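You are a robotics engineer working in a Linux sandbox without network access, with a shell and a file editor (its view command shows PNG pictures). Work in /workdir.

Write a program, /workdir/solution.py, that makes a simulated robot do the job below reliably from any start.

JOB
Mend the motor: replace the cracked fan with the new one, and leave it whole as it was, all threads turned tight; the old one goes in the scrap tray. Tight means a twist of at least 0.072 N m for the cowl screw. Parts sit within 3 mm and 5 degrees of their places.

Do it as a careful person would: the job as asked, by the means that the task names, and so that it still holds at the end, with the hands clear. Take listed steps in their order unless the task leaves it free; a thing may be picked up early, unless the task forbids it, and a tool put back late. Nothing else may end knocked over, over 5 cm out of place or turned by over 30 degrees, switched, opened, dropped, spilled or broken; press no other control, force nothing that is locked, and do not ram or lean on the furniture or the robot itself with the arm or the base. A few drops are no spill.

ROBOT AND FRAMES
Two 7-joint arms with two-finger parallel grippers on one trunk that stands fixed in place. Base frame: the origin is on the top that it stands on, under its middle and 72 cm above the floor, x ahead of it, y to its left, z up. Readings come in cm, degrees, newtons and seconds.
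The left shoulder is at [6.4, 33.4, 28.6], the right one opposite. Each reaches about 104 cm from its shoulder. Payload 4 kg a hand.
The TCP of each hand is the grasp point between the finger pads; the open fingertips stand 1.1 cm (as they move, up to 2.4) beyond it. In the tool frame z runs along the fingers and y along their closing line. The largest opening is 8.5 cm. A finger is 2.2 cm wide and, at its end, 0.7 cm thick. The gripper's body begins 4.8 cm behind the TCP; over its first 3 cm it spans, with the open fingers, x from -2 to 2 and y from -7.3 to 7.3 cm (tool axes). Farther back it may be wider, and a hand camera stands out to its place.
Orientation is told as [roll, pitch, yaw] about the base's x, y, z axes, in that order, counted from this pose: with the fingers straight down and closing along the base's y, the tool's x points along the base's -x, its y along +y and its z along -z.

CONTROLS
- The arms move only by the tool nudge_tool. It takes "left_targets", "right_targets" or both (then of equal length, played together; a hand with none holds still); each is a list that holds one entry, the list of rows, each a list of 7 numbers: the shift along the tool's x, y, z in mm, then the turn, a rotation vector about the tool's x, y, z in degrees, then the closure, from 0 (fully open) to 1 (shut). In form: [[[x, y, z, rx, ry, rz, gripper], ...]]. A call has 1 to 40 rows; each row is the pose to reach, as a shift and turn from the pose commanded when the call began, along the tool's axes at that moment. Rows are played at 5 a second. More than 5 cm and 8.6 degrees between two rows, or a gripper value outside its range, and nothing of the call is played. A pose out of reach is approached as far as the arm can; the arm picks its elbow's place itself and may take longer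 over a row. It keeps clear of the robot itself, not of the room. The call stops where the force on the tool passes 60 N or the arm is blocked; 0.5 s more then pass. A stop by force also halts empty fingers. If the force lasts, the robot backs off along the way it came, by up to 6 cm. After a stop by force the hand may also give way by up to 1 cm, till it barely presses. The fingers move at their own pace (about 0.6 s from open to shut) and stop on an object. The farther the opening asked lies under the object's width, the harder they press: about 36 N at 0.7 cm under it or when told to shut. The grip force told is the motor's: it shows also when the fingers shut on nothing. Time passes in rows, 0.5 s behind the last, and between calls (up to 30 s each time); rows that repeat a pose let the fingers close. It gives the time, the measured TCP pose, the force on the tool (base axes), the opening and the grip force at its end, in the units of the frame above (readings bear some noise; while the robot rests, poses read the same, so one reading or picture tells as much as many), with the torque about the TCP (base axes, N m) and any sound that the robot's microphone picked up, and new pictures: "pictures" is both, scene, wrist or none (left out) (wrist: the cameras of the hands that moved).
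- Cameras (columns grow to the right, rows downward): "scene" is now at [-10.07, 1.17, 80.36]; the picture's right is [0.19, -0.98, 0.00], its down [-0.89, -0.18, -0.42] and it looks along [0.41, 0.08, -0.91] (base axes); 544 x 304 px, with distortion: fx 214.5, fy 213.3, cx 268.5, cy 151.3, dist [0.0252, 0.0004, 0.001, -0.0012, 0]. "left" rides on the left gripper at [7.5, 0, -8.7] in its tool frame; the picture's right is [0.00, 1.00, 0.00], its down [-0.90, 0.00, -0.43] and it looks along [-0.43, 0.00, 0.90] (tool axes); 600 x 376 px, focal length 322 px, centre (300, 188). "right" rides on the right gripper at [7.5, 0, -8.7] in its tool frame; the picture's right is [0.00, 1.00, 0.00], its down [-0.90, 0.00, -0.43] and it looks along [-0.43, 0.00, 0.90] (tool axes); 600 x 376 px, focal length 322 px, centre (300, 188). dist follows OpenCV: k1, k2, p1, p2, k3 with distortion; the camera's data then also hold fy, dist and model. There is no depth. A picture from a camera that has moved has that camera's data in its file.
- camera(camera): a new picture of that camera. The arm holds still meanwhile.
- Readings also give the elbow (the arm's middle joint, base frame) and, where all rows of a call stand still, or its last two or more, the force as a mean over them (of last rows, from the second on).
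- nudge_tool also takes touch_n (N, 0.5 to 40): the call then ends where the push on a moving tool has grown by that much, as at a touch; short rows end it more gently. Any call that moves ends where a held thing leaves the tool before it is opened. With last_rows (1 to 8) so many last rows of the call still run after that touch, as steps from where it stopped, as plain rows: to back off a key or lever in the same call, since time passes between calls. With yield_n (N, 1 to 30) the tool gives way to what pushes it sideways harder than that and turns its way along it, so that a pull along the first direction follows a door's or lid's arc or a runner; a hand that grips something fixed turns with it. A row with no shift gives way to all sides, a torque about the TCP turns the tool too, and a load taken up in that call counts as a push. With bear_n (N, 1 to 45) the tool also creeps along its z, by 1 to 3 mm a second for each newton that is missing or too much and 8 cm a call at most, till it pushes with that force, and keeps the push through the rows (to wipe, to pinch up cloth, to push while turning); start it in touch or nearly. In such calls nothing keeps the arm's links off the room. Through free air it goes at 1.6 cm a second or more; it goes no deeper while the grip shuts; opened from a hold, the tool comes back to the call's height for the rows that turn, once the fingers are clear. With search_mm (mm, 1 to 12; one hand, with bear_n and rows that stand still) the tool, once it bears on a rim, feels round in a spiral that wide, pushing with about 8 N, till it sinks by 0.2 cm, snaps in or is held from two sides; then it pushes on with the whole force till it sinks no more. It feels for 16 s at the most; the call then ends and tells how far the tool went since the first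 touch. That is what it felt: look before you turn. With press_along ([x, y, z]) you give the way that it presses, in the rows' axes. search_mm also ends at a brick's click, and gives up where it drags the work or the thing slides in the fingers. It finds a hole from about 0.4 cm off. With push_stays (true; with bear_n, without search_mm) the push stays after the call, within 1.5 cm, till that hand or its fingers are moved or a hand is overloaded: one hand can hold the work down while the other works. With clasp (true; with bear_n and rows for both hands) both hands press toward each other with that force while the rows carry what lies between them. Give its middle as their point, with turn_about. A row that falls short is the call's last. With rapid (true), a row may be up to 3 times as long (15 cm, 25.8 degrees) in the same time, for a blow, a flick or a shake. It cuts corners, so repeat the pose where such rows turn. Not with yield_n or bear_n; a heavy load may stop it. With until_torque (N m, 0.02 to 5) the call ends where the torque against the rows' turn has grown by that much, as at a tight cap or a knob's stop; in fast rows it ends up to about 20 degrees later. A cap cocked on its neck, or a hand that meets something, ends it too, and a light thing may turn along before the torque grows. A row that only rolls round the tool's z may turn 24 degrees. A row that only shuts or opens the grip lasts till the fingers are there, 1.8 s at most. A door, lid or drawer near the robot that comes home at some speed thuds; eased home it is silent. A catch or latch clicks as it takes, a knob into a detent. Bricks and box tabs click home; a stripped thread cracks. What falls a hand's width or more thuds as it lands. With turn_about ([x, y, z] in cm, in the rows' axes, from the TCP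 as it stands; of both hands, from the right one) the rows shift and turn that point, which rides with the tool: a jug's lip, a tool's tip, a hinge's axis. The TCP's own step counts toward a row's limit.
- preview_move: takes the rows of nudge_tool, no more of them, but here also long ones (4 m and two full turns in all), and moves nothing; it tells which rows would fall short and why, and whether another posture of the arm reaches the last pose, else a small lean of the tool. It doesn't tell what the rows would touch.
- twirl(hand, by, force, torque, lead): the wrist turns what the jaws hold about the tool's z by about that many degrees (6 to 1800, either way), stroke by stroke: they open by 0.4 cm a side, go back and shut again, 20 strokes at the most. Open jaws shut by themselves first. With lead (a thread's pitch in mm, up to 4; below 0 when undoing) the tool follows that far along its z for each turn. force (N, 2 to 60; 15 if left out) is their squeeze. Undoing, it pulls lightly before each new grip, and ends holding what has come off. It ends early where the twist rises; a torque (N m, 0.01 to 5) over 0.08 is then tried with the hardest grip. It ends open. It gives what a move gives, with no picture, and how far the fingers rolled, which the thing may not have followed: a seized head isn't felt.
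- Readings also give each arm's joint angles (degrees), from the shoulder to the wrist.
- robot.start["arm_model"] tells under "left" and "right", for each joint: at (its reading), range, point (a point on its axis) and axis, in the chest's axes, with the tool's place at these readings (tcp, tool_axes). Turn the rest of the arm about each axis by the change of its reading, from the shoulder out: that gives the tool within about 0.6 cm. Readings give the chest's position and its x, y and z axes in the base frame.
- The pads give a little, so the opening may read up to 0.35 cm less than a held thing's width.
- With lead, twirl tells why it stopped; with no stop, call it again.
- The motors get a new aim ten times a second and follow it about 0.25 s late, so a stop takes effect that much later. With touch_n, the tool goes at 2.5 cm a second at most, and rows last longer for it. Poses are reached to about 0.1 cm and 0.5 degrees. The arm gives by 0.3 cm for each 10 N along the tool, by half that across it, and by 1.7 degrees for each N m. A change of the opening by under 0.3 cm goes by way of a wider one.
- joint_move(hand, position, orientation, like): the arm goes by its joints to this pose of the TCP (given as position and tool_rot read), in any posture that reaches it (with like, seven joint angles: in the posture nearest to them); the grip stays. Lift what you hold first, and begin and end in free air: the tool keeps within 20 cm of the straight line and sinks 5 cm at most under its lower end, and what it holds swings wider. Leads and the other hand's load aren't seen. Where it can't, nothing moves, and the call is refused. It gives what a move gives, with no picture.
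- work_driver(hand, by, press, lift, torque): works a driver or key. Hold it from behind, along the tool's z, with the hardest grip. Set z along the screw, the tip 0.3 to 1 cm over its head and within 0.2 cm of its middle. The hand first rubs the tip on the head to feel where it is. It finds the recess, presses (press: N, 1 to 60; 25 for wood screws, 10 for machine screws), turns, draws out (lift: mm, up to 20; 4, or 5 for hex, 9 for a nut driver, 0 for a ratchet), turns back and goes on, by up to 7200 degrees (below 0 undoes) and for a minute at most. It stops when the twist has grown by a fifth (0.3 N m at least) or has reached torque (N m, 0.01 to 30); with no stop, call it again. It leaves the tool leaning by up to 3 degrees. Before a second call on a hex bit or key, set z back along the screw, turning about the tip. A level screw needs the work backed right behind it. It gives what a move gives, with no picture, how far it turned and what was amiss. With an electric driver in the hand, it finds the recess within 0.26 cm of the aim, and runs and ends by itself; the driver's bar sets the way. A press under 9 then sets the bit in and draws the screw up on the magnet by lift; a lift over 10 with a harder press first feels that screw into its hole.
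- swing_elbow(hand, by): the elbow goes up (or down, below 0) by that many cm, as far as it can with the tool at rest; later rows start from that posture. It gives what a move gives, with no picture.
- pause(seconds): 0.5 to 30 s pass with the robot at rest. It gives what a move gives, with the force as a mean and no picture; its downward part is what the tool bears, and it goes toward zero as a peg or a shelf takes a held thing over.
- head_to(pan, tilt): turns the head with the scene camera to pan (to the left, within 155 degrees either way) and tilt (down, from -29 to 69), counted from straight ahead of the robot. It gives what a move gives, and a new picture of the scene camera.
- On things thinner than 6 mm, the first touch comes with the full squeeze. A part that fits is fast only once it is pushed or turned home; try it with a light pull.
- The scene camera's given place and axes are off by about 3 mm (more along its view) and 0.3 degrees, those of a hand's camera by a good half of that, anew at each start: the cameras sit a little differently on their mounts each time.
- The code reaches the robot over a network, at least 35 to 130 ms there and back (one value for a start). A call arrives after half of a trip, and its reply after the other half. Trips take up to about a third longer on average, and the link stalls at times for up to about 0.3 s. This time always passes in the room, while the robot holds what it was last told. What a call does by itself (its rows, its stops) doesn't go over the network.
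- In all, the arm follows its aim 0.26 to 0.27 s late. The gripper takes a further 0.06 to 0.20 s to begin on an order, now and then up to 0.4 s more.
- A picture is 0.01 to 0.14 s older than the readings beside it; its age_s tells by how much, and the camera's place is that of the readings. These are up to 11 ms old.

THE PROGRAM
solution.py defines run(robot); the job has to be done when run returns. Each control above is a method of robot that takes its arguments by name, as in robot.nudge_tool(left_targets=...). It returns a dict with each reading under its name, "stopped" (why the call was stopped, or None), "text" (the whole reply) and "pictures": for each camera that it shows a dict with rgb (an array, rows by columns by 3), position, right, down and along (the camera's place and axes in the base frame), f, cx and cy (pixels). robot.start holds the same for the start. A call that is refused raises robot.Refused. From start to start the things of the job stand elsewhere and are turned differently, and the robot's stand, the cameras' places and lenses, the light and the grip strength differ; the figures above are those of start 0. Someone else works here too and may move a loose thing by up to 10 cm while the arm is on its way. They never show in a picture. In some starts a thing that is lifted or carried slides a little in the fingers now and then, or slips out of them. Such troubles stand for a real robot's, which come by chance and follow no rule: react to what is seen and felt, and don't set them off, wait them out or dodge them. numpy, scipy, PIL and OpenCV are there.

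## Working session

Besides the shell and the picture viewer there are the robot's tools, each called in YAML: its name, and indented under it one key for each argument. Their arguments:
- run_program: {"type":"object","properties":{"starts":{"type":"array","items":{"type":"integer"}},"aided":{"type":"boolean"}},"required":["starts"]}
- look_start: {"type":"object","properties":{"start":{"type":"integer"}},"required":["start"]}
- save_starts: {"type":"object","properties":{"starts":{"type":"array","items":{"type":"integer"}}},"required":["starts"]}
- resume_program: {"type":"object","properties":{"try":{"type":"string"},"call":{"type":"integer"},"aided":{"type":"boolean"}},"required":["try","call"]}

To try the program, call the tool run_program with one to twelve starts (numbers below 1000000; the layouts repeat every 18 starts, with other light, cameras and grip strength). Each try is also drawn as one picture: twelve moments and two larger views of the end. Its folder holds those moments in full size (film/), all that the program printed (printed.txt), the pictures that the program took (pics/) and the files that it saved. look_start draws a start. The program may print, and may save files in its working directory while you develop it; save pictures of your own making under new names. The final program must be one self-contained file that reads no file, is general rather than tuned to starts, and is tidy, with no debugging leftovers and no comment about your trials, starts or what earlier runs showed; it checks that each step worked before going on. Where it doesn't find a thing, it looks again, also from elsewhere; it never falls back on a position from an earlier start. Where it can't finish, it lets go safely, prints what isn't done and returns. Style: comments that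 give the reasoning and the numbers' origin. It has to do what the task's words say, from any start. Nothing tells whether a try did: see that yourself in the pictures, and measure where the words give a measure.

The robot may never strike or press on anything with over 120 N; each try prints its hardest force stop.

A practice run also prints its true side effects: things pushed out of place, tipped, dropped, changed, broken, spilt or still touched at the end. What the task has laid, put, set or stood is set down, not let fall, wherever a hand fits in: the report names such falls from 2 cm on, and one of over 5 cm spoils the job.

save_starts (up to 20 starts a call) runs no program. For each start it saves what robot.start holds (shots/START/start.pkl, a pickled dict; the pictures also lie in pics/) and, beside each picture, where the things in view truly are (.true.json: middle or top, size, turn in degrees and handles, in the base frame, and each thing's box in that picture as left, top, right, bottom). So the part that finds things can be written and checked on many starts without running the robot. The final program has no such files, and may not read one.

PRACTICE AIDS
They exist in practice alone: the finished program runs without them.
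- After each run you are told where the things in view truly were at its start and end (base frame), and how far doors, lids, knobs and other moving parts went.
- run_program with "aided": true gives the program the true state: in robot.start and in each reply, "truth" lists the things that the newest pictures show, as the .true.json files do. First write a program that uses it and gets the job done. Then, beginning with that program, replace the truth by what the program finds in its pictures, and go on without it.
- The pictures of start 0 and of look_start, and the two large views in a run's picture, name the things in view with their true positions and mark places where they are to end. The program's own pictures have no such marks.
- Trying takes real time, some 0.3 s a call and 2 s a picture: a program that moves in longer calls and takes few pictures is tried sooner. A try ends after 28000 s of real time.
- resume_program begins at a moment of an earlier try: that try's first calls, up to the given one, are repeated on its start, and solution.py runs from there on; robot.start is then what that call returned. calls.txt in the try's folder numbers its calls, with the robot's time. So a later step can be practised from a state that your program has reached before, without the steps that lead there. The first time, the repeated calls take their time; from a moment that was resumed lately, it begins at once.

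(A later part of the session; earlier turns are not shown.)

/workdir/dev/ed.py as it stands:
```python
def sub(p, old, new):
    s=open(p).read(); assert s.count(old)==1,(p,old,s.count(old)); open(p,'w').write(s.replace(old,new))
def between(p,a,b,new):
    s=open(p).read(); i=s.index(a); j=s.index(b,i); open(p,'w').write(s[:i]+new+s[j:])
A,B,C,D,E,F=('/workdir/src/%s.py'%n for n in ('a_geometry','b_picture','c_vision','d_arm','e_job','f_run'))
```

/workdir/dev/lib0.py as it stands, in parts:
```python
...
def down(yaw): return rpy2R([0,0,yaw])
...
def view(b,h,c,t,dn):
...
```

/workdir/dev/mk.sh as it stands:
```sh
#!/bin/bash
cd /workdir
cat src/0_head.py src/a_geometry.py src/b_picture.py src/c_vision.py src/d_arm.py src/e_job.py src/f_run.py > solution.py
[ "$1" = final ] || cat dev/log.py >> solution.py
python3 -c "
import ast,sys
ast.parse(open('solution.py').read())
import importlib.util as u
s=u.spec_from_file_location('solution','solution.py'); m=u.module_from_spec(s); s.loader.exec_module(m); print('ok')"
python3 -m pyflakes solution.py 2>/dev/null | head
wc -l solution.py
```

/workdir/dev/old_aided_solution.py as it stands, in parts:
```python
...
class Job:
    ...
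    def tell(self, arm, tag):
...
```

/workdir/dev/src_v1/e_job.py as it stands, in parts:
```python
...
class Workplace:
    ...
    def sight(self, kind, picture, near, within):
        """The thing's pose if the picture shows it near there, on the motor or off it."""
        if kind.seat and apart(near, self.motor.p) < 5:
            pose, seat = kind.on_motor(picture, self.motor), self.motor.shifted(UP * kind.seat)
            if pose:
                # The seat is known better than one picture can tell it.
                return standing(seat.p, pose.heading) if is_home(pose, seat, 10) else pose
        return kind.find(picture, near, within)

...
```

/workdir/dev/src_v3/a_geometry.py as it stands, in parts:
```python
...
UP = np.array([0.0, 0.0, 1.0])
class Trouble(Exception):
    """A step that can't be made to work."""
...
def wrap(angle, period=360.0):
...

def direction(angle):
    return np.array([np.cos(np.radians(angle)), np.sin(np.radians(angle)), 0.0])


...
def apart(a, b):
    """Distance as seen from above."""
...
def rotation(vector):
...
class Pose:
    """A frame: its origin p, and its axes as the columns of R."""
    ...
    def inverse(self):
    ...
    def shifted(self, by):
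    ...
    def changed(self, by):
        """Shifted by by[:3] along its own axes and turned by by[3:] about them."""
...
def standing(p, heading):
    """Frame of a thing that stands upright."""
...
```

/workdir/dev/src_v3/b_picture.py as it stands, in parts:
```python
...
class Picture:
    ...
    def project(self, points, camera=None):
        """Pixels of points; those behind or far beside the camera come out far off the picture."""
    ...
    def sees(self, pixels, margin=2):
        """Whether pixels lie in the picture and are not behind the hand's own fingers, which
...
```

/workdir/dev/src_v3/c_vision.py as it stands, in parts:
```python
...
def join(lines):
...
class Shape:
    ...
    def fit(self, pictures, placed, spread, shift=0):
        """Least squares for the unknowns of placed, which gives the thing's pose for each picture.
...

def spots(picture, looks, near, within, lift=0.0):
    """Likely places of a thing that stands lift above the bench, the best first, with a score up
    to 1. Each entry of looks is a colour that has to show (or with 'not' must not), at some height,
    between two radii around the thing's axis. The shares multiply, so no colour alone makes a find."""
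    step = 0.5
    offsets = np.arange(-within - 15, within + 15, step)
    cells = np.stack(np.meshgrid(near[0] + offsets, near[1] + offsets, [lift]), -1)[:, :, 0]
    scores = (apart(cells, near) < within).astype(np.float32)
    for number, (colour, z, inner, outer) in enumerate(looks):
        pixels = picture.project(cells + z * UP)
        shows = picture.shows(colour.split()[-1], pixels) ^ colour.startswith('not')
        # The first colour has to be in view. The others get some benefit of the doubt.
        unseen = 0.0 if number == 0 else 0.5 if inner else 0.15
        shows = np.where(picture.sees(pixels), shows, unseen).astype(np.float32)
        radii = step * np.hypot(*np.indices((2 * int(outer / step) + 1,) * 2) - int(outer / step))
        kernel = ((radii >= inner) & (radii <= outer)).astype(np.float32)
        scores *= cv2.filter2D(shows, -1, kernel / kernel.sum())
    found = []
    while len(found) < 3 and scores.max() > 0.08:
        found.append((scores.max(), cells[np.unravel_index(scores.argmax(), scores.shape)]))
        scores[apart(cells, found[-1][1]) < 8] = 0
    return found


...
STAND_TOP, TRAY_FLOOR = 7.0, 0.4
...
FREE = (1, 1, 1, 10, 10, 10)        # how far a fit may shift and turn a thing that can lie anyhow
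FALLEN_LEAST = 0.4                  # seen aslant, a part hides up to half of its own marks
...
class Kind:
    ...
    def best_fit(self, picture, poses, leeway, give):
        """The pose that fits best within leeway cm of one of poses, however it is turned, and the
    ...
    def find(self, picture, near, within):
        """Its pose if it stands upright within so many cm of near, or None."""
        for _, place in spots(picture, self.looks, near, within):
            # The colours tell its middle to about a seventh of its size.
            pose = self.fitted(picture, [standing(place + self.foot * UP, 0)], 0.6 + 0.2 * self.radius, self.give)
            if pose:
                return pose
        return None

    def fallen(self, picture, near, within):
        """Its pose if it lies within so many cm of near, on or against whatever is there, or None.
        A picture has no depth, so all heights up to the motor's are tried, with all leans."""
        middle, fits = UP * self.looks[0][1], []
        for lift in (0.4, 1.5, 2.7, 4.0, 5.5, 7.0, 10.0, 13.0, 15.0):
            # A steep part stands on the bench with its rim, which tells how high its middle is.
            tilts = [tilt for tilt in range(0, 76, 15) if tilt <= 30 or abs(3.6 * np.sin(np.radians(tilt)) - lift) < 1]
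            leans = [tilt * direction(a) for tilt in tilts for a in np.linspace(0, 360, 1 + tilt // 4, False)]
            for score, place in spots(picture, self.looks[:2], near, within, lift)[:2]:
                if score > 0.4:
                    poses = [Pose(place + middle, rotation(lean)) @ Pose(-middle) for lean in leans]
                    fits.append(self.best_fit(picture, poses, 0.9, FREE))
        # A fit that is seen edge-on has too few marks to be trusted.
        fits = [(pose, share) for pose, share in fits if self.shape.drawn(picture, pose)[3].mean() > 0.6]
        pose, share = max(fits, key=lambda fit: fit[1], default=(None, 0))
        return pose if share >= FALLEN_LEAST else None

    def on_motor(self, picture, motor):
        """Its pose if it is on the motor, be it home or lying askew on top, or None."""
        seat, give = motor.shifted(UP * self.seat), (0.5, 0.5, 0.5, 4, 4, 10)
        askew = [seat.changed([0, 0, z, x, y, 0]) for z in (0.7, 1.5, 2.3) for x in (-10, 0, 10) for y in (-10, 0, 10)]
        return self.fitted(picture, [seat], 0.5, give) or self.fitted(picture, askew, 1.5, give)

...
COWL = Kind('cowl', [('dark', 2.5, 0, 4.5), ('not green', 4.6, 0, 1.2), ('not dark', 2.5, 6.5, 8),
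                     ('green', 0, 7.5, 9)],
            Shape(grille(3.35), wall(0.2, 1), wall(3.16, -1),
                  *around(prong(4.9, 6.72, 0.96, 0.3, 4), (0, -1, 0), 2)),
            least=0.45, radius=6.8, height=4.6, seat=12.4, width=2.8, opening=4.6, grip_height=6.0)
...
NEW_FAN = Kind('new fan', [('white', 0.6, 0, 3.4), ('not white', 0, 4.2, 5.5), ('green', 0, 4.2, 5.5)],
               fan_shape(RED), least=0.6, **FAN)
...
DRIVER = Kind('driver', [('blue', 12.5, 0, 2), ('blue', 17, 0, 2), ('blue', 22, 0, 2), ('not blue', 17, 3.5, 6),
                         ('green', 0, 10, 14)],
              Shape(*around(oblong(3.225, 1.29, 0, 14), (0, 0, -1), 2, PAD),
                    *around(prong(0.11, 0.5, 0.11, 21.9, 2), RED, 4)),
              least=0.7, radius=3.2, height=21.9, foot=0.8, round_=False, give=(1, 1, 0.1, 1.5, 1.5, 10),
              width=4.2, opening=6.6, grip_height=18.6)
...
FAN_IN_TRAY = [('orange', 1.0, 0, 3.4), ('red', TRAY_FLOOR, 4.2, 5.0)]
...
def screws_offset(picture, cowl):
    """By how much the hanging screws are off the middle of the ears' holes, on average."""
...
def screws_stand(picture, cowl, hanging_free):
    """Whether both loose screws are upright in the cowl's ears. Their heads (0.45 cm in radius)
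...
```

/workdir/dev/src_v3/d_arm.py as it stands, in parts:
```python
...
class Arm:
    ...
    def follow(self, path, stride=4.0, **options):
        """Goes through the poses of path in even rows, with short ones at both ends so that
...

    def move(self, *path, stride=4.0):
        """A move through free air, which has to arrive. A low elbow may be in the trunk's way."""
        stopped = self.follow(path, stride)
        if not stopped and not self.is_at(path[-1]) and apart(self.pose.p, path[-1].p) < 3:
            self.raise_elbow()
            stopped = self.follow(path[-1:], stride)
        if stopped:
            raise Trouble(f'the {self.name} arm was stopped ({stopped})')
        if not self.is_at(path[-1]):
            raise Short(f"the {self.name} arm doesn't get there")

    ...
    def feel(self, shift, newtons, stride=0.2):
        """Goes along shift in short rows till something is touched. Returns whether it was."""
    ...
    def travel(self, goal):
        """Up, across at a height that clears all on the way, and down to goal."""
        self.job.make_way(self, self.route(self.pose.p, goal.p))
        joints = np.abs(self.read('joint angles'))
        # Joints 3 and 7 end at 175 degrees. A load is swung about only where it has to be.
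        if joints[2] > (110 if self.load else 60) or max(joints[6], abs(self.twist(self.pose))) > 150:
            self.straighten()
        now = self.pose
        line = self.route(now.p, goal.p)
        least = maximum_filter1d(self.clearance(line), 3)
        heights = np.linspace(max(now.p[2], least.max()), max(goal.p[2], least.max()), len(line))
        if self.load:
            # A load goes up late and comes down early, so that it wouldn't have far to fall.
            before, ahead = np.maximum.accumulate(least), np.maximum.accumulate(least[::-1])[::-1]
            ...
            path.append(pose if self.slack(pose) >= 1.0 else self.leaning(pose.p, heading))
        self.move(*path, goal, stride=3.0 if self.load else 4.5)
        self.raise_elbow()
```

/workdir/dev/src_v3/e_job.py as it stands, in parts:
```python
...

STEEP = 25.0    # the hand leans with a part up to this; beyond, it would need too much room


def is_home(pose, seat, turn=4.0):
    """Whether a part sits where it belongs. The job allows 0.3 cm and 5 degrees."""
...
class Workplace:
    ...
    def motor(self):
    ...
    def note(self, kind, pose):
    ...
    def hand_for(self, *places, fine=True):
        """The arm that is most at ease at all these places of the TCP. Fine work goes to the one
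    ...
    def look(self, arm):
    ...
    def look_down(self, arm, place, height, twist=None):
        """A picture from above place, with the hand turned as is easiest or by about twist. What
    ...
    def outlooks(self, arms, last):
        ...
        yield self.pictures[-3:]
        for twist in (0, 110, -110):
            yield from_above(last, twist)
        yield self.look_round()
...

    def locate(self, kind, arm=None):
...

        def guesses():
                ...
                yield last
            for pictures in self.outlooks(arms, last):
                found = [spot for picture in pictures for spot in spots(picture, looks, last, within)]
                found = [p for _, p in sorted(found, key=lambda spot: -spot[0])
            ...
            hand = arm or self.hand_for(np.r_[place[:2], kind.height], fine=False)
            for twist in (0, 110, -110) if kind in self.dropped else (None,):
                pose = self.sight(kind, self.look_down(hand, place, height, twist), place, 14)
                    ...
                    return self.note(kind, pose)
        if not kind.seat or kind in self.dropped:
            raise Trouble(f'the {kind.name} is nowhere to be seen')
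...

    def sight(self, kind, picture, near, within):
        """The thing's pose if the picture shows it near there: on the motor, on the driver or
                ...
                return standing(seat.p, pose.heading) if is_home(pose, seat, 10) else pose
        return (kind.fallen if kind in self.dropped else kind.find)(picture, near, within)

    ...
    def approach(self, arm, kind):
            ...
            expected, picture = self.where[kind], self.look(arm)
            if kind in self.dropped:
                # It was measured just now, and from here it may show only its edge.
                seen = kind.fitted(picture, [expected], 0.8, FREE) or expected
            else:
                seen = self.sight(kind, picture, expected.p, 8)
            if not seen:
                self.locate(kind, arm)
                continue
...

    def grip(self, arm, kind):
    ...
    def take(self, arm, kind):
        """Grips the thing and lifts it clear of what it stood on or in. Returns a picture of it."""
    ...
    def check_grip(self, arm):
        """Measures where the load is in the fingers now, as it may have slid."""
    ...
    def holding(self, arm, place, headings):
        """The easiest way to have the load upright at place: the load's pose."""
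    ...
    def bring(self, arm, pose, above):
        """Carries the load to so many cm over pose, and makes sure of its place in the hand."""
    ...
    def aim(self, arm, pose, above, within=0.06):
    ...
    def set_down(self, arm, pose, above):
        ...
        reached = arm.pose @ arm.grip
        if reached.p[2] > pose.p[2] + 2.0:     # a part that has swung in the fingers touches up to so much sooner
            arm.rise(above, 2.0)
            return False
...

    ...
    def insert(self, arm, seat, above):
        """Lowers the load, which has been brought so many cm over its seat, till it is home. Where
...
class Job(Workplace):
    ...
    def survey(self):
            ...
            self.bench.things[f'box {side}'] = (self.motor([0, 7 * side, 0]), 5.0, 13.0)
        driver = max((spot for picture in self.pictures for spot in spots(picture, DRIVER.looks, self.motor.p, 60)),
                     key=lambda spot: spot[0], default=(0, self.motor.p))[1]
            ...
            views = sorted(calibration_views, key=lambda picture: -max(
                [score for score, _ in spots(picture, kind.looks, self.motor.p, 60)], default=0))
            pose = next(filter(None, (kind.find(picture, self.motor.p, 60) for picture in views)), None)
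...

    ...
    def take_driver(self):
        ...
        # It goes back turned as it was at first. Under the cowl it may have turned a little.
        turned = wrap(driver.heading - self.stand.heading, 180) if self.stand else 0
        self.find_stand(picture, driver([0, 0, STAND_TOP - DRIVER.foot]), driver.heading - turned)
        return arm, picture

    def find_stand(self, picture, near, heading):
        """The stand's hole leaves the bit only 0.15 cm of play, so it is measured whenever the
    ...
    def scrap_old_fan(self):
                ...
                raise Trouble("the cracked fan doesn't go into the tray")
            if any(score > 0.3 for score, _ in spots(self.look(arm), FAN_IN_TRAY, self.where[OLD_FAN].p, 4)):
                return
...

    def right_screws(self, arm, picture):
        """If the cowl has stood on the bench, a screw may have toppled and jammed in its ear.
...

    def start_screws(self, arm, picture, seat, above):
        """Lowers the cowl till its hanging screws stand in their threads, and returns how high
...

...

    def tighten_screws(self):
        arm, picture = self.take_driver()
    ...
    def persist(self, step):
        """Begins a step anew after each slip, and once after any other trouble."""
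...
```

```bash
cd /workdir; for s in 200 203 206; do echo "=== $s"; grep -n "DROP" -A28 runs/044_start$s/log.txt | cut -c1-170 | grep -v "straightened\|elbow up" | head -75; done
```

```text
=== 200
61:DROP cracked fan from [37.1 17.5 19.6] rel motor [-6.3  4.2 19.6]
62-The cracked fan slipped out of the fingers; picking it up again.
63- 23 208s l look_down<locate<after_slip<after_slip [37.2 17.6 28. ] q [  6   9 -23 103   4  69  -4]
64-    fallen cracked fan near [37.1 17.5]: None #0.28 (9.4s)
65- 24 221s l look_down<locate<after_slip<after_slip [37.2 17.6 27.9] q [ 14   8 -14 104   2  69 -82]
66-    fallen cracked fan near [37.1 17.5]: [34.75 27.63  1.93] h-9.3 l[5.16 8.69] #0.43 (11.1s)
67-  TRUE ([34.7, 27.7, 1.1], 180) | est [34.9 27.5  3. ] 10 []
68- 25 240s r approach<grip<take<scrap_old_fan [35.3 27.2 10.5] q [56 61 -9 45 -3 74 75]
69-    shut 0.03
70- 26 253s r look_down<locate<grip<take<scrap_old_fan [34.7 27.7 28. ] q [ 66  56   6  21  -5 100   1]
71-    fallen cracked fan near [34.7 27.6]: [34.9  27.78  1.7 ] h165.8 l[-7.67  4.34] #0.56 (10.4s)
72- 27 268s r approach<grip<take<scrap_old_fan [35.2 28.2 10.4] q [64 62 -3 41  2 77 82]
73-    shut 0.03
74- 28 281s r look_down<locate<grip<take<scrap_old_fan [34.6 27.9 27.9] q [ 66  56   6  20  -5 100   1]
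75-    fallen cracked fan near [34.7 27.8]: [34.88 27.76  1.72] h-10.7 l[-8.05  3.87] #0.56 (9.1s)
76- 29 294s r approach<grip<take<scrap_old_fan [35.2 28.2 10.4] q [64 62  0 41  0 77 69]
77-    shut 0.00
78- 30 309s r look_down<locate<grip<take<scrap_old_fan [34.8 27.8 27.8] q [ 66  56   7  22  -6 100   2]
79-    fallen cracked fan near [34.7 27.8]: [34.88 27.83  1.73] h166.5 l[-7.89  4.11] #0.56 (9.2s)
80- 31 323s r approach<grip<take<scrap_old_fan [35.1 28.4 10.4] q [64 62 -1 40  1 77 84]
81-    shut 0.00
82- 32 338s r look_down<locate<grip<take<scrap_old_fan [35.  27.8 28. ] q [ 65  57   7  20  -6 101   1]
83-    fallen cracked fan near [34.9 27.8]: [34.87 27.79  1.67] h-11.4 l[-7.67  4.71] #0.56 (11.0s)
84-Trying again, as the cracked fan can't be gripped.
85-    !! nudge_tool ['right hand out of reach, approached as far as the arm can: row 3 (row 3: joint 4 at its end (1 is at the shoulder); short by 0.8 cm and 0.0 degrees
86- 33 357s r approach<grip<take<scrap_old_fan [35.  28.3 10.2] q [66 62  4 41 -3 77 88]
87-    shut 0.00
88- 34 373s r look_down<locate<grip<take<scrap_old_fan [35.  27.8 28. ] q [ 66  56  11  21 -10 100   2]
89-    fallen cracked fan near [34.9 27.8]: [34.89 27.76  1.68] h166.6 l[-7.75  4.67] #0.56 (11.2s)
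=== 203
75:DROP new fan from [26.1 44.4 15.4] rel motor [-0.1 -0.  15.4]
76-The new fan slipped out of the fingers; picking it up again.
77- 27 231s l look_down<locate<after_slip<after_slip [26.2 44.4 28. ] q [  8 -11  31 120   6  70  -9]
78-    on_motor new fan: None #0.40,0.29 (3.3s)
79-    fallen new fan near [26.3 44.4]: None #0.31 (14.2s)
80- 28 253s l look_down<locate<after_slip<after_slip [26.3 44.4 28. ] q [ -6 -10  20 120   4  69 -85]
81-    on_motor new fan: None #0.32,0.31 (3.3s)
82-    fallen new fan near [26.3 44.4]: None #0.36 (13.6s)
83- 29 276s l look_down<locate<after_slip<after_slip [26.2 44.4 28. ] q [ 26 -14  44 120  10  70  65]
84-    on_motor new fan: None #0.37,0.31 (3.6s)
85-    fallen new fan near [26.3 44.4]: None #0.37 (14.8s)
86- 30 298s l look_down<locate<after_slip<after_slip [29.9 36.4 28. ] q [ 19  -8  23 119   4  69  -6]
87-    fallen new fan near [29.8 36.4]: None #0.33 (13.5s)
88- 31 315s l look_down<locate<after_slip<after_slip [29.8 36.4 28. ] q [  8  -8  14 119   2  69 -83]
89-    fallen new fan near [29.8 36.4]: None #0.40 (15.6s)
90- 32 337s l look_down<locate<after_slip<after_slip [29.7 36.5 28.1] q [ 32 -10  34 119   6  69  72]
91-    fallen new fan near [29.8 36.4]: None #0.28 (9.0s)
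92- 33 351s l look_down<from_above<outlooks<guesses<locate<after_slip<afte [26.3 44.4 40. ] q [  6 -14  26 100   6  93 -10]
93- 34 355s l look_down<from_above<outlooks<guesses<locate<after_slip<afte [26.5 44.4 39.9] q [ -8 -12  16 100   4  92 -86]
94- 35 366s l look_down<locate<after_slip<after_slip [40.4 12.4 31.7] q [ 23  13 -10  90   2  77  -2]
95-    fallen new fan near [40.3 12.4]: None #0.28 (13.3s)
96- 36 383s l look_down<locate<after_slip<after_slip [40.3 12.4 31.3] q [ 32  13   2  91   0  76 -79]
97-    fallen new fan near [40.3 12.4]: None #0.33 (6.8s)
98- 37 396s l look_down<locate<after_slip<after_slip [40.4 12.4 31.4] q [ 16  14 -20  90   5  77  75]
99-    fallen new fan near [40.3 12.4]: None #0.30 (10.3s)
100- 38 410s l look_down<from_above<outlooks<guesses<locate<after_slip<afte [26.  44.4 39.9] q [-16 -12  10 100   2  92  76]
101- 39 414s l look_down<locate<after_slip<after_slip [29.5 50.4 28. ] q [-26   0  10 112   0  69   0]
102-    fallen new fan near [29.3 50.4]: None #0.29 (12.4s)
103- 40 431s l look_down<locate<after_slip<after_slip [29.3 50.5 28. ] q [-26   0  11 112   0  68 -80]
--
155:DROP new fan from [38.9 57.1  4.8] rel motor [17.9 -0.1  4.8]
156-The new fan slipped out of the fingers; picking it up again.
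157- 67 798s l look_down<locate<after_slip<after_slip [39.  56.9 28. ] q [ -8  17  37  95 -10  72  11]
158-    fallen new fan near [38.9 57.1]: [39.51 57.44  0.19] h111.7 l[-1.06  0.28] #0.94 (7.3s)
159-  TRUE ([39.5, 57.5, 1.1], 0) | est [39.5 57.5  1.3] 1 []
160- 68 808s l approach<grip<take<mount<fit_new_fan [39.5 57.6  9. ] q [-16  34  31 110 -25  44  22]
161-    shut 2.39
162- 69 818s l check_grip<take<mount<fit_new_fan [39.5 57.5  8.7] q [-16  34  30 112 -26  41  22]
163-    held new fan: [ 0.06 -0.03  0.02] h0.1 l[-0.02 -0.33] #0.94,0.83
164- 70 822s l check_grip<bring<mount<fit_new_fan [26.1 44.6 19.3] q [ -5  -1  26 132   0  50  58]
165-    held new fan: [ 0.05 -0.05  0.03] h-0.3 l[-0.49 -1.16] #0.64,0.64 (1.6s)
166-    stop: stopped in row 16 (left hand): the force on the tool changed by as much as was asked; the  [26.11 44.59 16.64] [0.6 1.5 1.2]
167- 71 832s l mount<fit_new_fan [26.1 44.6 22.7] q [ -4  -5  24 127   2  58  54]
168-    on_motor new fan: [-0.01  0.08 12.88] h0.0 l[-1.08  0.02] #0.75
169-== refit_cowl
170- 72 837s l approach<grip<take<mount<refit_cowl [11.6 20.2 30.6] q [ 25 -27 -21 123  -9  82  48]
171-    peg [11.68 20.47 19.57] h0.1 l[-0.21 -1.58] #0.78
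172-    shut 2.81
173- 73 847s l check_grip<take<mount<refit_cowl [11.3 20.4 30.6] q [ 26 -28 -20 124  -9  82  47]
174-    held cowl: [ 0.07  0.04 -0.05] h-0.1 l[ 1.53 -0.24] #0.69
175-    screws stand True
176- 74 852s l check_grip<bring<mount<refit_cowl [26.3 44.8 22.3] q [  4  -6  34 128   2  57  74]
177-    held cowl: [-0.04 -0.    0.07] h-0.0 l[0.01 0.05] #0.81
178-    screws offset [-0.16  0.01 -0.  ]
179-    stop: stopped in row 7 (left hand): the force on the tool changed by as much as was asked; the c [26.11 44.65 18.45] [ 1.  -0.9  0.2]
180- 75 881s l mount<refit_cowl [26.2 44.6 24.6] q [  4  -8  32 125   3  62  72]
181-    on_motor cowl: [ 0.02  0.15 12.39] h-0.2 l[ 1.54 -0.18] #0.70
182-    screws stand True
183-== tighten_screws
=== 206
81:DROP new fan from [43.4 16.8 19.7] rel motor [-2.3 -0.8 19.7]
82-The new fan slipped out of the fingers; picking it up again.
83- 30 281s l look_down<locate<after_slip<after_slip [43.4 16.7 27.8] q [ -2  19 -35  93  12  72 -11]
84-    on_motor new fan: None #0.50,0.37 (3.2s)
85-    fallen new fan near [43.4 16.8]: None #0.36 (11.6s)
86- 31 300s l look_down<locate<after_slip<after_slip [43.4 16.8 28. ] q [ 10  16 -18  93   5  71 -85]
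87-    on_motor new fan: None #0.57,0.45 (3.5s)
88-    fallen new fan near [43.4 16.8]: [47.1  17.02  3.52] h130.1 l[ 3.49 58.93] #0.48 (15.0s)
89-  TRUE ([139.0, -57.0, -70.9], 0) | est [48.  17.   4.1] 59 []
90- 32 322s l approach<grip<take<mount<fit_new_fan [49.6 17.1 12. ] q [  3  36 -27  98  21  51 -36]
91-    stop: stopped in row 3 (left hand): the force on the tool passed its limit at 63 N (the readings [49.69 16.87 11.89] [0.2 2.3 4. ]
92- 33 336s l look_down<locate<grip<take<mount<fit_new_fan [47.1 16.9 28. ] q [ -3  23 -36  87  14  74 -13]
93-    on_motor new fan: None #0.15,0.49,0.40 (2.9s)
94-    fallen new fan near [47.1 17. ]: None #0.37 (12.0s)
95- 34 354s l look_down<locate<grip<take<mount<fit_new_fan [47. 17. 28.] q [  9  21 -17  87   6  73 -85]
96-    on_motor new fan: None #0.50,0.38 (3.4s)
97-    fallen new fan near [47.1 17. ]: [46.38 16.85  3.13] h42.0 l[27.08 59.67] #0.45 (14.3s)
98-    stop: stopped in row 17 (left hand): the force on the tool passed its limit at 60 N (the reading [48.48 15.89 14.99] [-1.8 -0.3  2.4]
99-Trying again, as the left arm was stopped (stopped in row 17 (left hand): the force on the tool passed its limit at 60 N (the readings are from after the stop); the co
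100- 35 382s l approach<grip<take<mount<fit_new_fan [48.9 15.8 11.4] q [  2  37 -31  99  24  50 -18]
101-    stop: stopped in row 5 (left hand): the force on the tool changed by as much as was asked; the c [48.87 15.62 10.39] [0.2 1.8 3.9]
102- 36 399s l look_down<locate<grip<take<mount<fit_new_fan [46.4 16.9 28. ] q [ -2  22 -35  88  13  74 -12]
103-    on_motor new fan: None #0.11,0.47,0.41 (3.0s)
104-    fallen new fan near [46.4 16.9]: [35.23 18.12 -0.65] h90.7 l[ -6.28 -26.86] #0.41 (11.2s)
105-    stop: stopped in row 9 (left hand): the force on the tool passed its limit at 60 N (the readings [33.38 18.31  9.07] [0.1 0.3 0.7]
106- cm over the shaft's end
107-    ~~~~~~~~~~^^^^^^^^^^^^^^
108-  File "solution.py", line 1442, in mount
109-    picture = self.take(arm, kind)
```

```bash
cd /workdir; cat > dev/p.py <<'EOF'
from ed import *
# ---- guarded way down
between(D, "    def move(self, *path, stride=4.0):", "        if not stopped and not self.is_at", '''    def move(self, *path, stride=4.0, wary=False):
        """A move through free air, which has to arrive. If wary, its last leg ends at a touch.
        A low elbow may be in the trunk's way."""
        if wary:
            stopped = self.follow(path[:-1], stride) or self.follow(path[-1:], 1.0, touch_n=8.0)
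        else:
            stopped = self.follow(path, stride)
''')
sub(D, '''        """Up, across at a height that clears all on the way, and down to goal."""''',
'''        """Up, across at a height that clears all on the way, and down to goal. Between things that
        stand higher, the hand feels its way down."""''')
sub(D, "self.move(*path, goal, stride=3.0 if self.load else 4.5)", "self.move(*path, goal, stride=3.0 if self.load else 4.5, wary=goal.p[2] < least[-1] - 2.0)")

# ---- spots over several pictures
between(C, "def spots(", "    found = []", '''def spots(pictures, looks, near, within, lift=0.0):
    """Likely places of a thing that stands lift above the bench, the best first, with a score up
    to 1. Each entry of looks is a colour that has to show (or with 'not' must not), at some height,
    between two radii around the thing's axis. The shares multiply, so no colour alone makes a find.
    The pictures' scores are averaged, which peaks at the right lift."""
    step = 0.5
    offsets = np.arange(-within - 15, within + 15, step)
    cells = np.stack(np.meshgrid(near[0] + offsets, near[1] + offsets, [lift]), -1)[:, :, 0]

    def share(picture, unseen, colour, z, inner, outer):
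        pixels = picture.project(cells + z * UP)
        shows = picture.shows(colour.split()[-1], pixels) ^ colour.startswith('not')
        shows = np.where(picture.sees(pixels), shows, unseen).astype(np.float32)
        radii = step * np.hypot(*np.indices((2 * int(outer / step) + 1,) * 2) - int(outer / step))
        kernel = ((radii >= inner) & (radii <= outer)).astype(np.float32)
        return cv2.filter2D(shows, -1, kernel / kernel.sum())
    # The first colour has to be in view. The others get some benefit of the doubt.
    doubts = [0.0] + [0.5 if inner else 0.15 for _, _, inner, _ in looks[1:]]
    scores = np.mean([np.prod([share(picture, doubt, *look) for doubt, look in zip(doubts, looks)], 0)
                      for picture in pictures], 0) * (apart(cells, near) < within)
''')
sub(C, "for _, place in spots(picture, self.looks, near, within):", "for _, place in spots([picture], self.looks, near, within):")
between(C, "    def fallen(", "    def on_motor(", '''    def fallen(self, pictures, near, within):
        """Its pose if it lies within so many cm of near, on or against whatever is there, or None.
        One picture has no depth, and among so many leans it shows chance fits. So the colours in
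        several tell the height, and what fits in one is refined and judged in all."""
        middle, fits = UP * self.looks[0][1], []
        leans = [tilt * direction(a) for tilt in range(0, 76, 15) for a in np.linspace(0, 360, 1 + tilt // 4, False)]
        found = [spot for lift in np.arange(0.3, 17, 1.3) for spot in spots(pictures, self.looks[:2], near, within, lift)]
        for _, place in sorted(found, key=lambda spot: -spot[0])[:6]:
            poses = [Pose(place + middle, rotation(lean)) @ Pose(-middle) for lean in leans]
            for picture in pictures:
                pose, _ = self.best_fit(picture, poses, 0.9, FREE)
                change, share = self.shape.fit(pictures, lambda by: [pose.changed(by)] * len(pictures), np.array(FREE))
                fits.append((pose.changed(change), share))
        pose, share = max(fits, key=lambda fit: fit[1], default=(None, 0))
        return pose if share >= FALLEN_LEAST else None

''')
sub(E, "found = [spot for picture in pictures for spot in spots(picture, looks, last, within)]", "found = [spot for picture in pictures for spot in spots([picture], looks, last, within)]")
sub(E, "for spot in spots(picture, DRIVER.looks, self.motor.p, 60)),", "for spot in spots([picture], DRIVER.looks, self.motor.p, 60)),")
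sub(E, "spots(picture, kind.looks, self.motor.p, 60)]", "spots([picture], kind.looks, self.motor.p, 60)]")
sub(E, "spots(self.look(arm), FAN_IN_TRAY", "spots([self.look(arm)], FAN_IN_TRAY")
between(E, "            for twist in (0, 110, -110) if kind in self.dropped else (None,):", "        if not kind.seat or kind in self.dropped:", '''            if kind in self.dropped:
                pose = kind.fallen([self.look_down(hand, place, height, twist) for twist in TWISTS], place, 14)
            else:
                pose = self.sight(kind, self.look_down(hand, place, height), place, 14)
            if pose:
                return self.note(kind, pose)
''')
sub(E, "        for twist in (0, 110, -110):\n", "        for twist in TWISTS:\n")
sub(E, "STEEP = 25.0    # the hand leans with a part up to this; beyond, it would need too much room\n",
"STEEP = 25.0    # the hand leans with a part up to this; beyond, it would need too much room\nTWISTS = (0, 110, -110)     # turns of the hand that put its camera on three sides of a place\n")
sub(E, "return (kind.fallen if kind in self.dropped else kind.find)(picture, near, within)", "return kind.find(picture, near, within)")
sub(E, '''        if reached.p[2] > pose.p[2] + 2.0:     # a part that has swung in the fingers touches up to so much sooner
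''', '''        # A part that has swung in the fingers touches up to 2 cm sooner.
        if reached.p[2] > pose.p[2] + 2.0:
''')

# ---- mounting
between(E, "    def start_screws(", "    def tighten_screws(", '''    def start_screws(self, arm, picture, seat):
        """Lowers the cowl till its hanging screws stand in their threads, and then home. They find
        the threads only from within 0.2 cm. They may hang that far off in the ears, and a long move
        may end that far off too. So the screws are aimed, not the cowl, and anew after each short
        step while they touch down, 0.65 cm before the cowl."""
        goal = seat.shifted(-screws_offset(picture, arm.pose @ arm.grip))
        above = arm.pose(arm.grip.p)[2] - seat.p[2]
        self.aim(arm, goal, above)
        if above < 1.5 or not arm.feel(-UP * (above - 1.2), 4.0, 0.3):
            for step in (0.95, 0.8, 0.65, 0.5):
                above = min(above, step)
                self.aim(arm, goal, above, within=0.04)
        self.insert(arm, seat, above)

    def fetch(self, kind, above):
        """Brings a part to so many cm over its seat, either way round. Returns the arm, the seat
        and a picture."""
        arm = self.hand_for(self.motor.p + UP * 17, self.where[kind]([0, 0, kind.grip_height]))
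        picture = self.take(arm, kind)
        if kind is COWL:
            self.right_screws(arm, picture)
        seat = self.holding(arm, self.motor.p + UP * kind.seat, self.motor.heading + np.array([0, 180]))
        return arm, seat, self.bring(arm, seat, above)

    def fit_new_fan(self):
        # The fan has more play on its shaft than the job allows, so its turn is checked closely.
        for turn in (2.5, 2.5, 3.5, 4.5):
            arm, seat, _ = self.fetch(NEW_FAN, 2.7)     # 0.5 cm over the shaft's end
            self.insert(arm, seat, 2.7)
            seen = self.sight(NEW_FAN, self.look(arm), seat.p, 8)
            if seen and is_home(seen, seat, turn):
                return
            self.note(NEW_FAN, seen or seat)
        raise Trouble("the new fan doesn't sit right")

    def refit_cowl(self):
        arm, seat, picture = self.fetch(COWL, 3.8)      # the screws' tips pass over the fan's hub
        for attempt in range(5):
            self.start_screws(arm, picture, seat)
            picture = self.look(arm)
            seen = self.sight(COWL, picture, seat.p, 8)
            # If the screws look wrong time and again, tightening them will tell.
            if seen and is_home(seen, seat, 3.0) and (screws_stand(picture, seen, False) or attempt >= 3):
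                return
            # A screw that has missed its thread leans, and hangs straight again once the cowl is
            # lifted a little. The other may have caught already, so the pull is gentle.
            self.note(COWL, seen or seat)
            self.grip(arm, COWL)
            arm.feel(UP * 1.3, 5.0, 0.1)
            picture = self.check_grip(arm)
        raise Trouble("the cowl doesn't sit right")

''')
EOF
python3 dev/p.py; dev/mk.sh; cat dev/mkres.sh dev/res.py; cat dev/s10.py; cat dev/s9.py
```

```text
ok
1634 solution.py
#!/bin/bash
# mkres.sh RUN PICTURE snippet.py
cd /workdir; dev/mk.sh >/dev/null; cat dev/res.py >> solution.py
echo "FOLDER, NUMBER = '/workdir/runs/$1', $2" >> solution.py; cat $3 >> solution.py
python3 -c "import ast; ast.parse(open('solution.py').read())"
grep -E "camera|head_to" runs/$1/calls.txt | sed -n "$2p"


def restore(robot, folder, n):
    job = Job(robot); job.n = 100
    kinds = {k.name: k for k in (MOTOR, COWL, NEW_FAN, OLD_FAN, DRIVER, TRAY)}
    arms = {a.name: a for a in job.arms}
    class A:
        def __init__(s, d): s.d = d; s.mount = d['mount']
        def read(s, k): return s.d['read'][s.d['cam'] + '_' + k]
    for i in range(1, n + 1):
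        d = pickle.load(open('%s/p%03d.pkl' % (folder, i), 'rb'))
        if not d['load']: job.bench.add(Picture(d['data'], None if d['cam'] == 'scene' else A(d)))
        if d['cam'] != 'scene' and np.any(d['mount']): arms[d['cam']].mount = d['mount']; arms[d['cam']].calibrated = True
    for name, (p, R) in d['where'].items():
        if name in kinds: job.note(kinds[name], Pose(p, R))
    for side in (1, -1): job.bench.things[f'box {side}'] = (job.motor([0, 7 * side, 0]), 5.0, 13.0)
    arm = arms[d['cam']]
    job.stand = standing(job.where[DRIVER].p * [1, 1, 0] + UP * 0.8, job.where[DRIVER].heading)
    job.bench.things['stand'] = (job.stand.p, 6.2, STAND_TOP)
    for a in job.arms: a.closure = 1 - a.read('width') / WIDEST if a.read('width') < 8.4 else 0.0
    if d['load']:
        arm.load, arm.grip, arm.closure = kinds[d['load']], Pose(*d['grip']), 1.0
        job.bench.things.pop(d['load'], None)
        job.check_grip(arm)
    return job, arm
def truth(job, arm, *names):
    r = job.call('camera', camera=arm.name)
    for t in r.get('truth', []):
        if any(n in t['name'] for n in names): print('      T', t['name'], job.motor.inverse()(t['centre']), 'yaw', t['yaw'], 'tilt', t.get('tilt'))
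def _run(robot):
    job, arm = restore(robot, FOLDER, NUMBER)
    snippet(job, arm)
def sc(job):
    out = []
    for t in job.readings.get('truth', []):
        if t['name'] == 'cowl screw':
            p = job.motor.inverse()(t['centre']); out.append((np.sign(p[0]), '%+.2f %+.2f %.1f t%d' % (p[0] - 5.8 * np.sign(p[0]), p[1], p[2], t['tilt'])))
    return ' ; '.join(s for _, s in sorted(out))
def snippet(job, arm):
    seat = job.holding(arm, job.motor.p + UP * COWL.seat, job.motor.heading + np.array([0, 180]))
    inner = Arm.nudge
    def nudge(self, rows, **o):
        r = inner(self, rows, **o)
        if self.load:
            at = job.motor.inverse() @ self.pose @ self.grip
            print('N', len(rows), at.p, 'h%.2f' % wrap(at.heading, 180), at.lean[:2], sc(job))
        return r
    Arm.nudge = nudge
    print('motor', _f(job.motor))
    picture = job.pictures[-1]
    job.insert(arm, seat, job.start_screws(arm, picture, seat, 3.8))
def snippet(job, arm):
    arm.rise(4)
    arm.nudge([[0, 0, 5, 0, 0, 0]]); ref = arm.pose
    def e():
        m = ref.inverse() @ arm.pose
        return '%+.2f %+.2f %+.2f | %+.2f %+.2f | %s' % (*m.p, *m([0, 0, 6.7])[:2], np.round(rotation_vector(m.R), 2))
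    for rep in range(2):
        for i in range(12):
            arm.nudge([[0, 0, 1, 0, 0, 0]]); print('E', rep, i, e())
        for i in range(3):
            arm.nudge([[0, 0, 0, 0, 0, 0]]); print('E zero', e())
        arm.nudge([[0, 0, -17, 0, 0, 0]]); arm.nudge([[0, 0, 5, 0, 0, 0]]); print('E back', e())
    for i in range(4):
        arm.nudge([[0, 0, 4 * k, 0, 0, 0] for k in (1, 2, 3)]); print('E long', e())
        arm.nudge([[0, 0, -17, 0, 0, 0]]); arm.nudge([[0, 0, 5, 0, 0, 0]]); print('E back', e())
```

```bash
cd /workdir; cat > dev/p.py <<'EOF'
from ed import *
between(E, "    def refit_cowl(", "    def tighten_screws(", '''    def ease_cowl(self):
        """A screw that has missed its thread leans, and hangs straight again once the cowl is lifted
        a little. The other may have caught already, so the pull is gentle. Returns as fetch does."""
        arm = self.hand_for(self.motor.p + UP * 17)
        self.grip(arm, COWL)
        arm.feel(UP * 1.3, 5.0, 0.1)
        seat = standing(self.motor.p + UP * COWL.seat, either_way(self.motor.heading, self.where[COWL].heading))
        return arm, seat, self.check_grip(arm)

    def refit_cowl(self):
        for attempt in range(5):
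            if is_home(self.where[COWL], self.motor.shifted(UP * COWL.seat)):
                arm, seat, picture = self.ease_cowl()
            else:
                arm, seat, picture = self.fetch(COWL, 3.8)      # the screws' tips pass over the fan's hub
            self.start_screws(arm, picture, seat)
            picture = self.look(arm)
            seen = self.sight(COWL, picture, seat.p, 8)
            self.note(COWL, seen or seat)
            # If the screws look wrong time and again, tightening them will tell.
            if seen and is_home(seen, seat) and (screws_stand(picture, seen, hanging_free=False) or attempt >= 3):
                return
        raise Trouble("the cowl doesn't sit right")

''')
sub(A, '''def direction(angle):''', '''def either_way(heading, near):
    """The heading or its opposite, whichever is closer to near."""
    return near - wrap(near - heading, 180)


def direction(angle):''')
sub(E, '''        turned = wrap(driver.heading - self.stand.heading, 180) if self.stand else 0
        self.find_stand(picture, driver([0, 0, STAND_TOP - DRIVER.foot]), driver.heading - turned)
''', '''        heading = either_way((self.stand or driver).heading, driver.heading)
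        self.find_stand(picture, driver([0, 0, STAND_TOP - DRIVER.foot]), heading)
''')
EOF
python3 dev/p.py
cat > dev/s11.py <<'EOF'
def sc(job):
    out = []
    for t in job.readings.get('truth', []):
        if t['name'] == 'cowl screw':
            p = job.motor.inverse()(t['centre']); out.append((np.sign(p[0]), '%+.2f %+.2f %.1f t%d' % (p[0] - 5.8 * np.sign(p[0]), p[1], p[2], t['tilt'])))
    return ' ; '.join(s for _, s in sorted(out))
def snippet(job, arm):
    # seats the cowl with a deliberate miss, so that a screw topples, then lets refit_cowl mend it
    look = job.look
    def look2(arm):
        p = look(arm); print('TRUE', sc(job)); return p
    job.look = look2
    seat = job.holding(arm, job.motor.p + UP * COWL.seat, job.motor.heading + np.array([0, 180]))
    job.bring(arm, seat, 3.8)
    off = seat.changed(MISS)
    job.aim(arm, off, 3.8); arm.feel(-UP * 2.6, 4.0, 0.3)
    for a in (0.95, 0.8, 0.65, 0.5): job.aim(arm, off, a, within=0.04)
    job.insert(arm, seat, 0.5)
    picture = job.look(arm)
    seen = job.sight(COWL, picture, seat.p, 8)
    print('TRUE stands', screws_stand(picture, seen, False))
    job.note(COWL, seen)
    job.persist(job.refit_cowl)
    job.persist(job.tighten_screws)
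    print('TRUE done')
EOF
cp dev/s11.py /tmp/s.py; echo "MISS = [0, 0.15, 0, 0, 0, 1.6]" >> /tmp/s.py; dev/mkres.sh 024_start26 19 /tmp/s.py
```

```text
82 171.9 s camera
```

resume_program:
  try: "024_start26"
  call: 82
  aided: true

```text
start 26: the program ran to its end; ended at 356 s after 121 calls; force stops 0; side effects: none; picture: runs/046_start26/film.png
truly, at the start (base frame, cm): new fan middle [34.0, -2.7, 1.1], turned -106.0 degrees; fan cowl middle [44.5, 19.1, 14.7], turned 45.0 degrees; cowl screw middle [40.4, 15.0, 12.5], turned 45.0 degrees; cowl screw middle [48.6, 23.2, 12.5], turned 45.0 degrees; cracked fan middle [44.5, 19.1, 14.0], turned 45.0 degrees; scrap tray top [21.0, 23.5, 0.4], turned -60.0 degrees; electric cross screwdriver middle [58.6, 43.2, 15.9], turned 45.0 degrees; way bar (green end pushed in: it drives in; red: o middle [58.3, 43.5, 10.8], slid to -0.5 (shut -0.5, open 0.5); scrap tray middle [21.0, 23.5, 2.0], turned 30.0 degrees; leaflet middle [22.0, 57.2, 13.3], turned 46.0 degrees; electric cross screwdriver shaft middle [58.7, 43.2, 5.5], turned to -0.0 degrees (shut 0.0, open 360.0)
truly, at the end (base frame, cm): new fan middle [34.0, -2.7, 1.1], turned -106.0 degrees; fan cowl middle [44.6, 19.2, 14.7], turned 45.0 degrees; cowl screw middle [40.4, 15.0, 12.5], turned -8.0 degrees; cowl screw middle [48.6, 23.2, 12.5], turned 62.0 degrees; cracked fan middle [44.5, 19.1, 14.0], turned 45.0 degrees; scrap tray top [21.0, 23.5, 0.4], turned -60.0 degrees; electric cross screwdriver middle [58.8, 42.8, 15.9], turned 44.0 degrees; scrap tray middle [21.0, 23.5, 2.0], turned 30.0 degrees
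truly, parts that move: way bar (green end pushed in: it drives in; red: o slides from -5 (shut) to 5 (open) mm: -5 at the start, -5 to 5 on the way, -5 at the end; electric cross screwdriver shaft turns from 0 (shut) to 360 (open) degrees: -0 at the start, -0 to 8521.3 on the way, 3722.6 at the end
TRUE -0.18 +0.17 16.2 t1 ; -0.11 +0.12 16.2 t1
TRUE -0.04 +0.03 13.0 t0 ; -0.04 +0.05 13.0 t0
TRUE stands True
TRUE -0.04 +0.03 13.0 t0 ; -0.04 +0.05 13.0 t0
TRUE -0.04 +0.03 13.0 t0 ; -0.04 +0.05 13.0 t0
TRUE -0.04 +0.03 13.0 t0 ; -0.04 +0.05 13.0 t0
TRUE -0.04 +0.03 13.0 t0 ; -0.04 +0.05 13.0 t0
TRUE -0.04 +0.05 13.0 t0
TRUE 
TRUE -0.04 +0.03 13.0 t0
TRUE -0.04 +0.03 13.0 t0
TRUE -0.04 +0.03 13.0 t0 ; -0.04 +0.05 12.5 t0
TRUE -0.04 +0.03 12.5 t0 ; -0.04 +0.05 12.5 t0
TRUE -0.04 +0.03 12.5 t0 ; -0.04 +0.05 12.5 t0
TRUE -0.04 +0.05 12.5 t0
TRUE -0.04 +0.05 12.5 t0
TRUE 
TRUE -0.04 +0.05 12.5 t0
TRUE done
```

```bash
cd /workdir; sed -i 's/^    job.persist(job.tighten_screws)$//' dev/s11.py; cp dev/s11.py /tmp/s.py; echo "MISS = [0, 0.25, 0, 0, 0, 2.4]" >> /tmp/s.py; dev/mkres.sh 024_start26 19 /tmp/s.py
```

```text
82 171.9 s camera
```

resume_program:
  try: "024_start26"
  call: 82
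  aided: true

```text
start 26: the program ran to its end; ended at 220 s after 46 calls; force stops 0; side effects: none; picture: runs/047_start26/film.png
truly, at the start (base frame, cm): new fan middle [34.0, -2.7, 1.1], turned -106.0 degrees; fan cowl middle [44.5, 19.1, 14.7], turned 45.0 degrees; cowl screw middle [40.4, 15.0, 12.5], turned 45.0 degrees; cowl screw middle [48.6, 23.2, 12.5], turned 45.0 degrees; cracked fan middle [44.5, 19.1, 14.0], turned 45.0 degrees; scrap tray top [21.0, 23.5, 0.4], turned -60.0 degrees; electric cross screwdriver middle [58.6, 43.2, 15.9], turned 45.0 degrees; way bar (green end pushed in: it drives in; red: o middle [58.3, 43.5, 10.8], slid to -0.5 (shut -0.5, open 0.5); scrap tray middle [21.0, 23.5, 2.0], turned 30.0 degrees; leaflet middle [22.0, 57.2, 13.3], turned 46.0 degrees; electric cross screwdriver shaft middle [58.7, 43.2, 5.5], turned to -0.0 degrees (shut 0.0, open 360.0)
truly, at the end (base frame, cm): new fan middle [34.0, -2.7, 1.1], turned -106.0 degrees; fan cowl middle [44.5, 19.1, 14.7], turned 45.0 degrees; cowl screw middle [40.5, 15.0, 13.0], turned 32.0 degrees; cowl screw middle [48.6, 23.2, 13.0], turned 172.0 degrees; cracked fan middle [44.5, 19.1, 14.0], turned 45.0 degrees; scrap tray top [21.0, 23.5, 0.4], turned -60.0 degrees; electric cross screwdriver middle [58.5, 42.9, 15.9], turned 45.0 degrees; scrap tray middle [21.0, 23.5, 2.0], turned 30.0 degrees; electric cross screwdriver shaft middle [58.7, 43.1, 5.5], turned to 8521.3 degrees (shut 0.0, open 360.0)
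truly, parts that move: way bar (green end pushed in: it drives in; red: o slides from -5 (shut) to 5 (open) mm: -5 at the start, -5 to -5 on the way, -5 at the end; electric cross screwdriver shaft turns from 0 (shut) to 360 (open) degrees: -0 at the start, -0 to 8521.3 on the way, 8521.3 at the end
TRUE -0.11 +0.10 16.3 t1 ; -0.11 -0.02 16.3 t1
TRUE -0.04 +0.03 13.0 t0 ; -0.04 +0.05 13.0 t0
TRUE stands True
TRUE -0.04 +0.03 13.0 t0 ; -0.04 +0.05 13.0 t0
TRUE -0.04 +0.03 13.0 t0 ; -0.04 +0.05 13.0 t0
TRUE +0.03 -0.04 13.0 t0 ; -0.04 +0.05 13.0 t0
TRUE done
```

```bash
cd /workdir; sed -i 's/^    job.insert(arm, seat, 0.5)$/    arm.feel(-UP * 1.0, 4.0); job.aim(arm, seat, 0.05); job.release(arm, seat)/' dev/s11.py; cp dev/s11.py /tmp/s.py; echo "MISS = [0, 0.22, 0, 0, 0, 2.0]" >> /tmp/s.py; dev/mkres.sh 024_start26 19 /tmp/s.py
```

```text
82 171.9 s camera
```

resume_program:
  try: "024_start26"
  call: 82
  aided: true

```text
start 26: the program ran to its end; ended at 224 s after 50 calls; force stops 0; side effects: none; picture: runs/048_start26/film.png
truly, at the start (base frame, cm): new fan middle [34.0, -2.7, 1.1], turned -106.0 degrees; fan cowl middle [44.5, 19.1, 14.7], turned 45.0 degrees; cowl screw middle [40.4, 15.0, 12.5], turned 45.0 degrees; cowl screw middle [48.6, 23.2, 12.5], turned 45.0 degrees; cracked fan middle [44.5, 19.1, 14.0], turned 45.0 degrees; scrap tray top [21.0, 23.5, 0.4], turned -60.0 degrees; electric cross screwdriver middle [58.6, 43.2, 15.9], turned 45.0 degrees; way bar (green end pushed in: it drives in; red: o middle [58.3, 43.5, 10.8], slid to -0.5 (shut -0.5, open 0.5); scrap tray middle [21.0, 23.5, 2.0], turned 30.0 degrees; leaflet middle [22.0, 57.2, 13.3], turned 46.0 degrees; electric cross screwdriver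 shaft middle [58.7, 43.2, 5.5], turned to -0.0 degrees (shut 0.0, open 360.0)
truly, at the end (base frame, cm): new fan middle [34.0, -2.7, 1.1], turned -106.0 degrees; fan cowl middle [44.6, 19.1, 14.7], turned 45.0 degrees; cowl screw middle [40.5, 15.0, 13.0], turned -1.0 degrees; cowl screw middle [48.7, 23.2, 13.0], turned 176.0 degrees; cracked fan middle [44.5, 19.1, 14.0], turned 45.0 degrees; scrap tray top [21.0, 23.5, 0.4], turned -60.0 degrees; electric cross screwdriver middle [58.5, 42.9, 15.9], turned 45.0 degrees; scrap tray middle [21.0, 23.5, 2.0], turned 30.0 degrees; electric cross screwdriver shaft middle [58.7, 43.1, 5.5], turned to 8521.3 degrees (shut 0.0, open 360.0)
truly, parts that move: way bar (green end pushed in: it drives in; red: o slides from -5 (shut) to 5 (open) mm: -5 at the start, -5 to -5 on the way, -5 at the end; electric cross screwdriver shaft turns from 0 (shut) to 360 (open) degrees: -0 at the start, -0 to 8521.3 on the way, 8521.3 at the end
TRUE -0.11 +0.10 16.2 t1 ; -0.11 +0.12 16.2 t1
TRUE +0.03 -0.04 13.0 t0 ; -0.04 +0.05 13.0 t0
TRUE stands True
TRUE +0.03 -0.04 13.0 t0 ; -0.04 +0.05 13.0 t0
TRUE -0.04 +0.03 13.1 t1 ; -0.04 +0.05 13.0 t1
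TRUE +0.03 -0.04 13.0 t0 ; +0.03 -0.02 13.0 t0
TRUE done
```

```bash
cd /workdir; cp dev/s11.py /tmp/s.py; echo "MISS = [0, -0.33, 0, 0, 0, 3.0]" >> /tmp/s.py; dev/mkres.sh 024_start26 19 /tmp/s.py; tail -32 runs/048_start26/log.txt | cut -c1-150
```

```text
82 171.9 s camera
101 171s l check_grip<restore [44.6 19.  23.4] q [  7  19 -16  98   6  63  19]
    held cowl: [ 0.11 -0.01 -0.02] h-0.3 l[1.08 0.16] #0.56,0.56 (2.5s)
102 178s l look2<check_grip<bring<snippet [44.5 19.2 22.1] q [  7  19 -16 101   6  60  20]
TRUE -0.11 +0.10 16.2 t1 ; -0.11 +0.12 16.2 t1
    held cowl: [-0.03  0.04 -0.02] h-0.1 l[ 0.27 -0.19] #0.63
    stop: stopped in row 4 (left hand): the force on the tool changed by as much as was asked; the c [44.29 19.34 18.7 ] [0.6 0.1 0.2]
103 202s l look2<snippet [44.3 19.4 24.3] q [  6  17 -17  99   5  63  21]
TRUE +0.03 -0.04 13.0 t0 ; -0.04 +0.05 13.0 t0
    on_motor cowl: [ 0.05  0.24 12.24] h-0.1 l[ 3.03 -0.39] #0.64
    screws stand True
TRUE stands True
== refit_cowl
104 203s l look2<approach<grip<ease_cowl<refit_cowl<snippet [44.6 19.1 23.3] q [  7  19 -16  99   6  63  20]
TRUE +0.03 -0.04 13.0 t0 ; -0.04 +0.05 13.0 t0
    on_motor cowl: [ 0.07  0.14 12.35] h0.2 l[ 1.6  -0.68] #0.66
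    shut 2.82
    stop: stopped in row 10 (left hand): the force on the tool changed by as much as was asked; the  [44.64 19.01 18.87] [0.4 0.4 0.1]
105 213s l look2<check_grip<ease_cowl<refit_cowl<snippet [44.6 19.  18.9] q [  8  22 -16 103   7  56  19]
TRUE -0.04 +0.03 13.1 t1 ; -0.04 +0.05 13.0 t1
    held cowl: [-0.01  0.07 -0.05] h-0.0 l[ 1.46 -0.52] #0.68
    screws offset [-0.02  0.05  0.  ]
    stop: stopped in row 6 (left hand): the force on the tool changed by as much as was asked; the c [44.57 19.18 18.32] [ 0.6 -0.4  0.7]
106 224s l look2<refit_cowl<snippet [44.5 19.4 24.3] q [  6  17 -17  99   5  63  22]
TRUE +0.03 -0.04 13.0 t0 ; +0.03 -0.02 13.0 t0
    on_motor cowl: [ 0.09  0.1  12.31] h-0.6 l[ 1.31 -0.47] #0.63
    screws stand True
TRUE done
```

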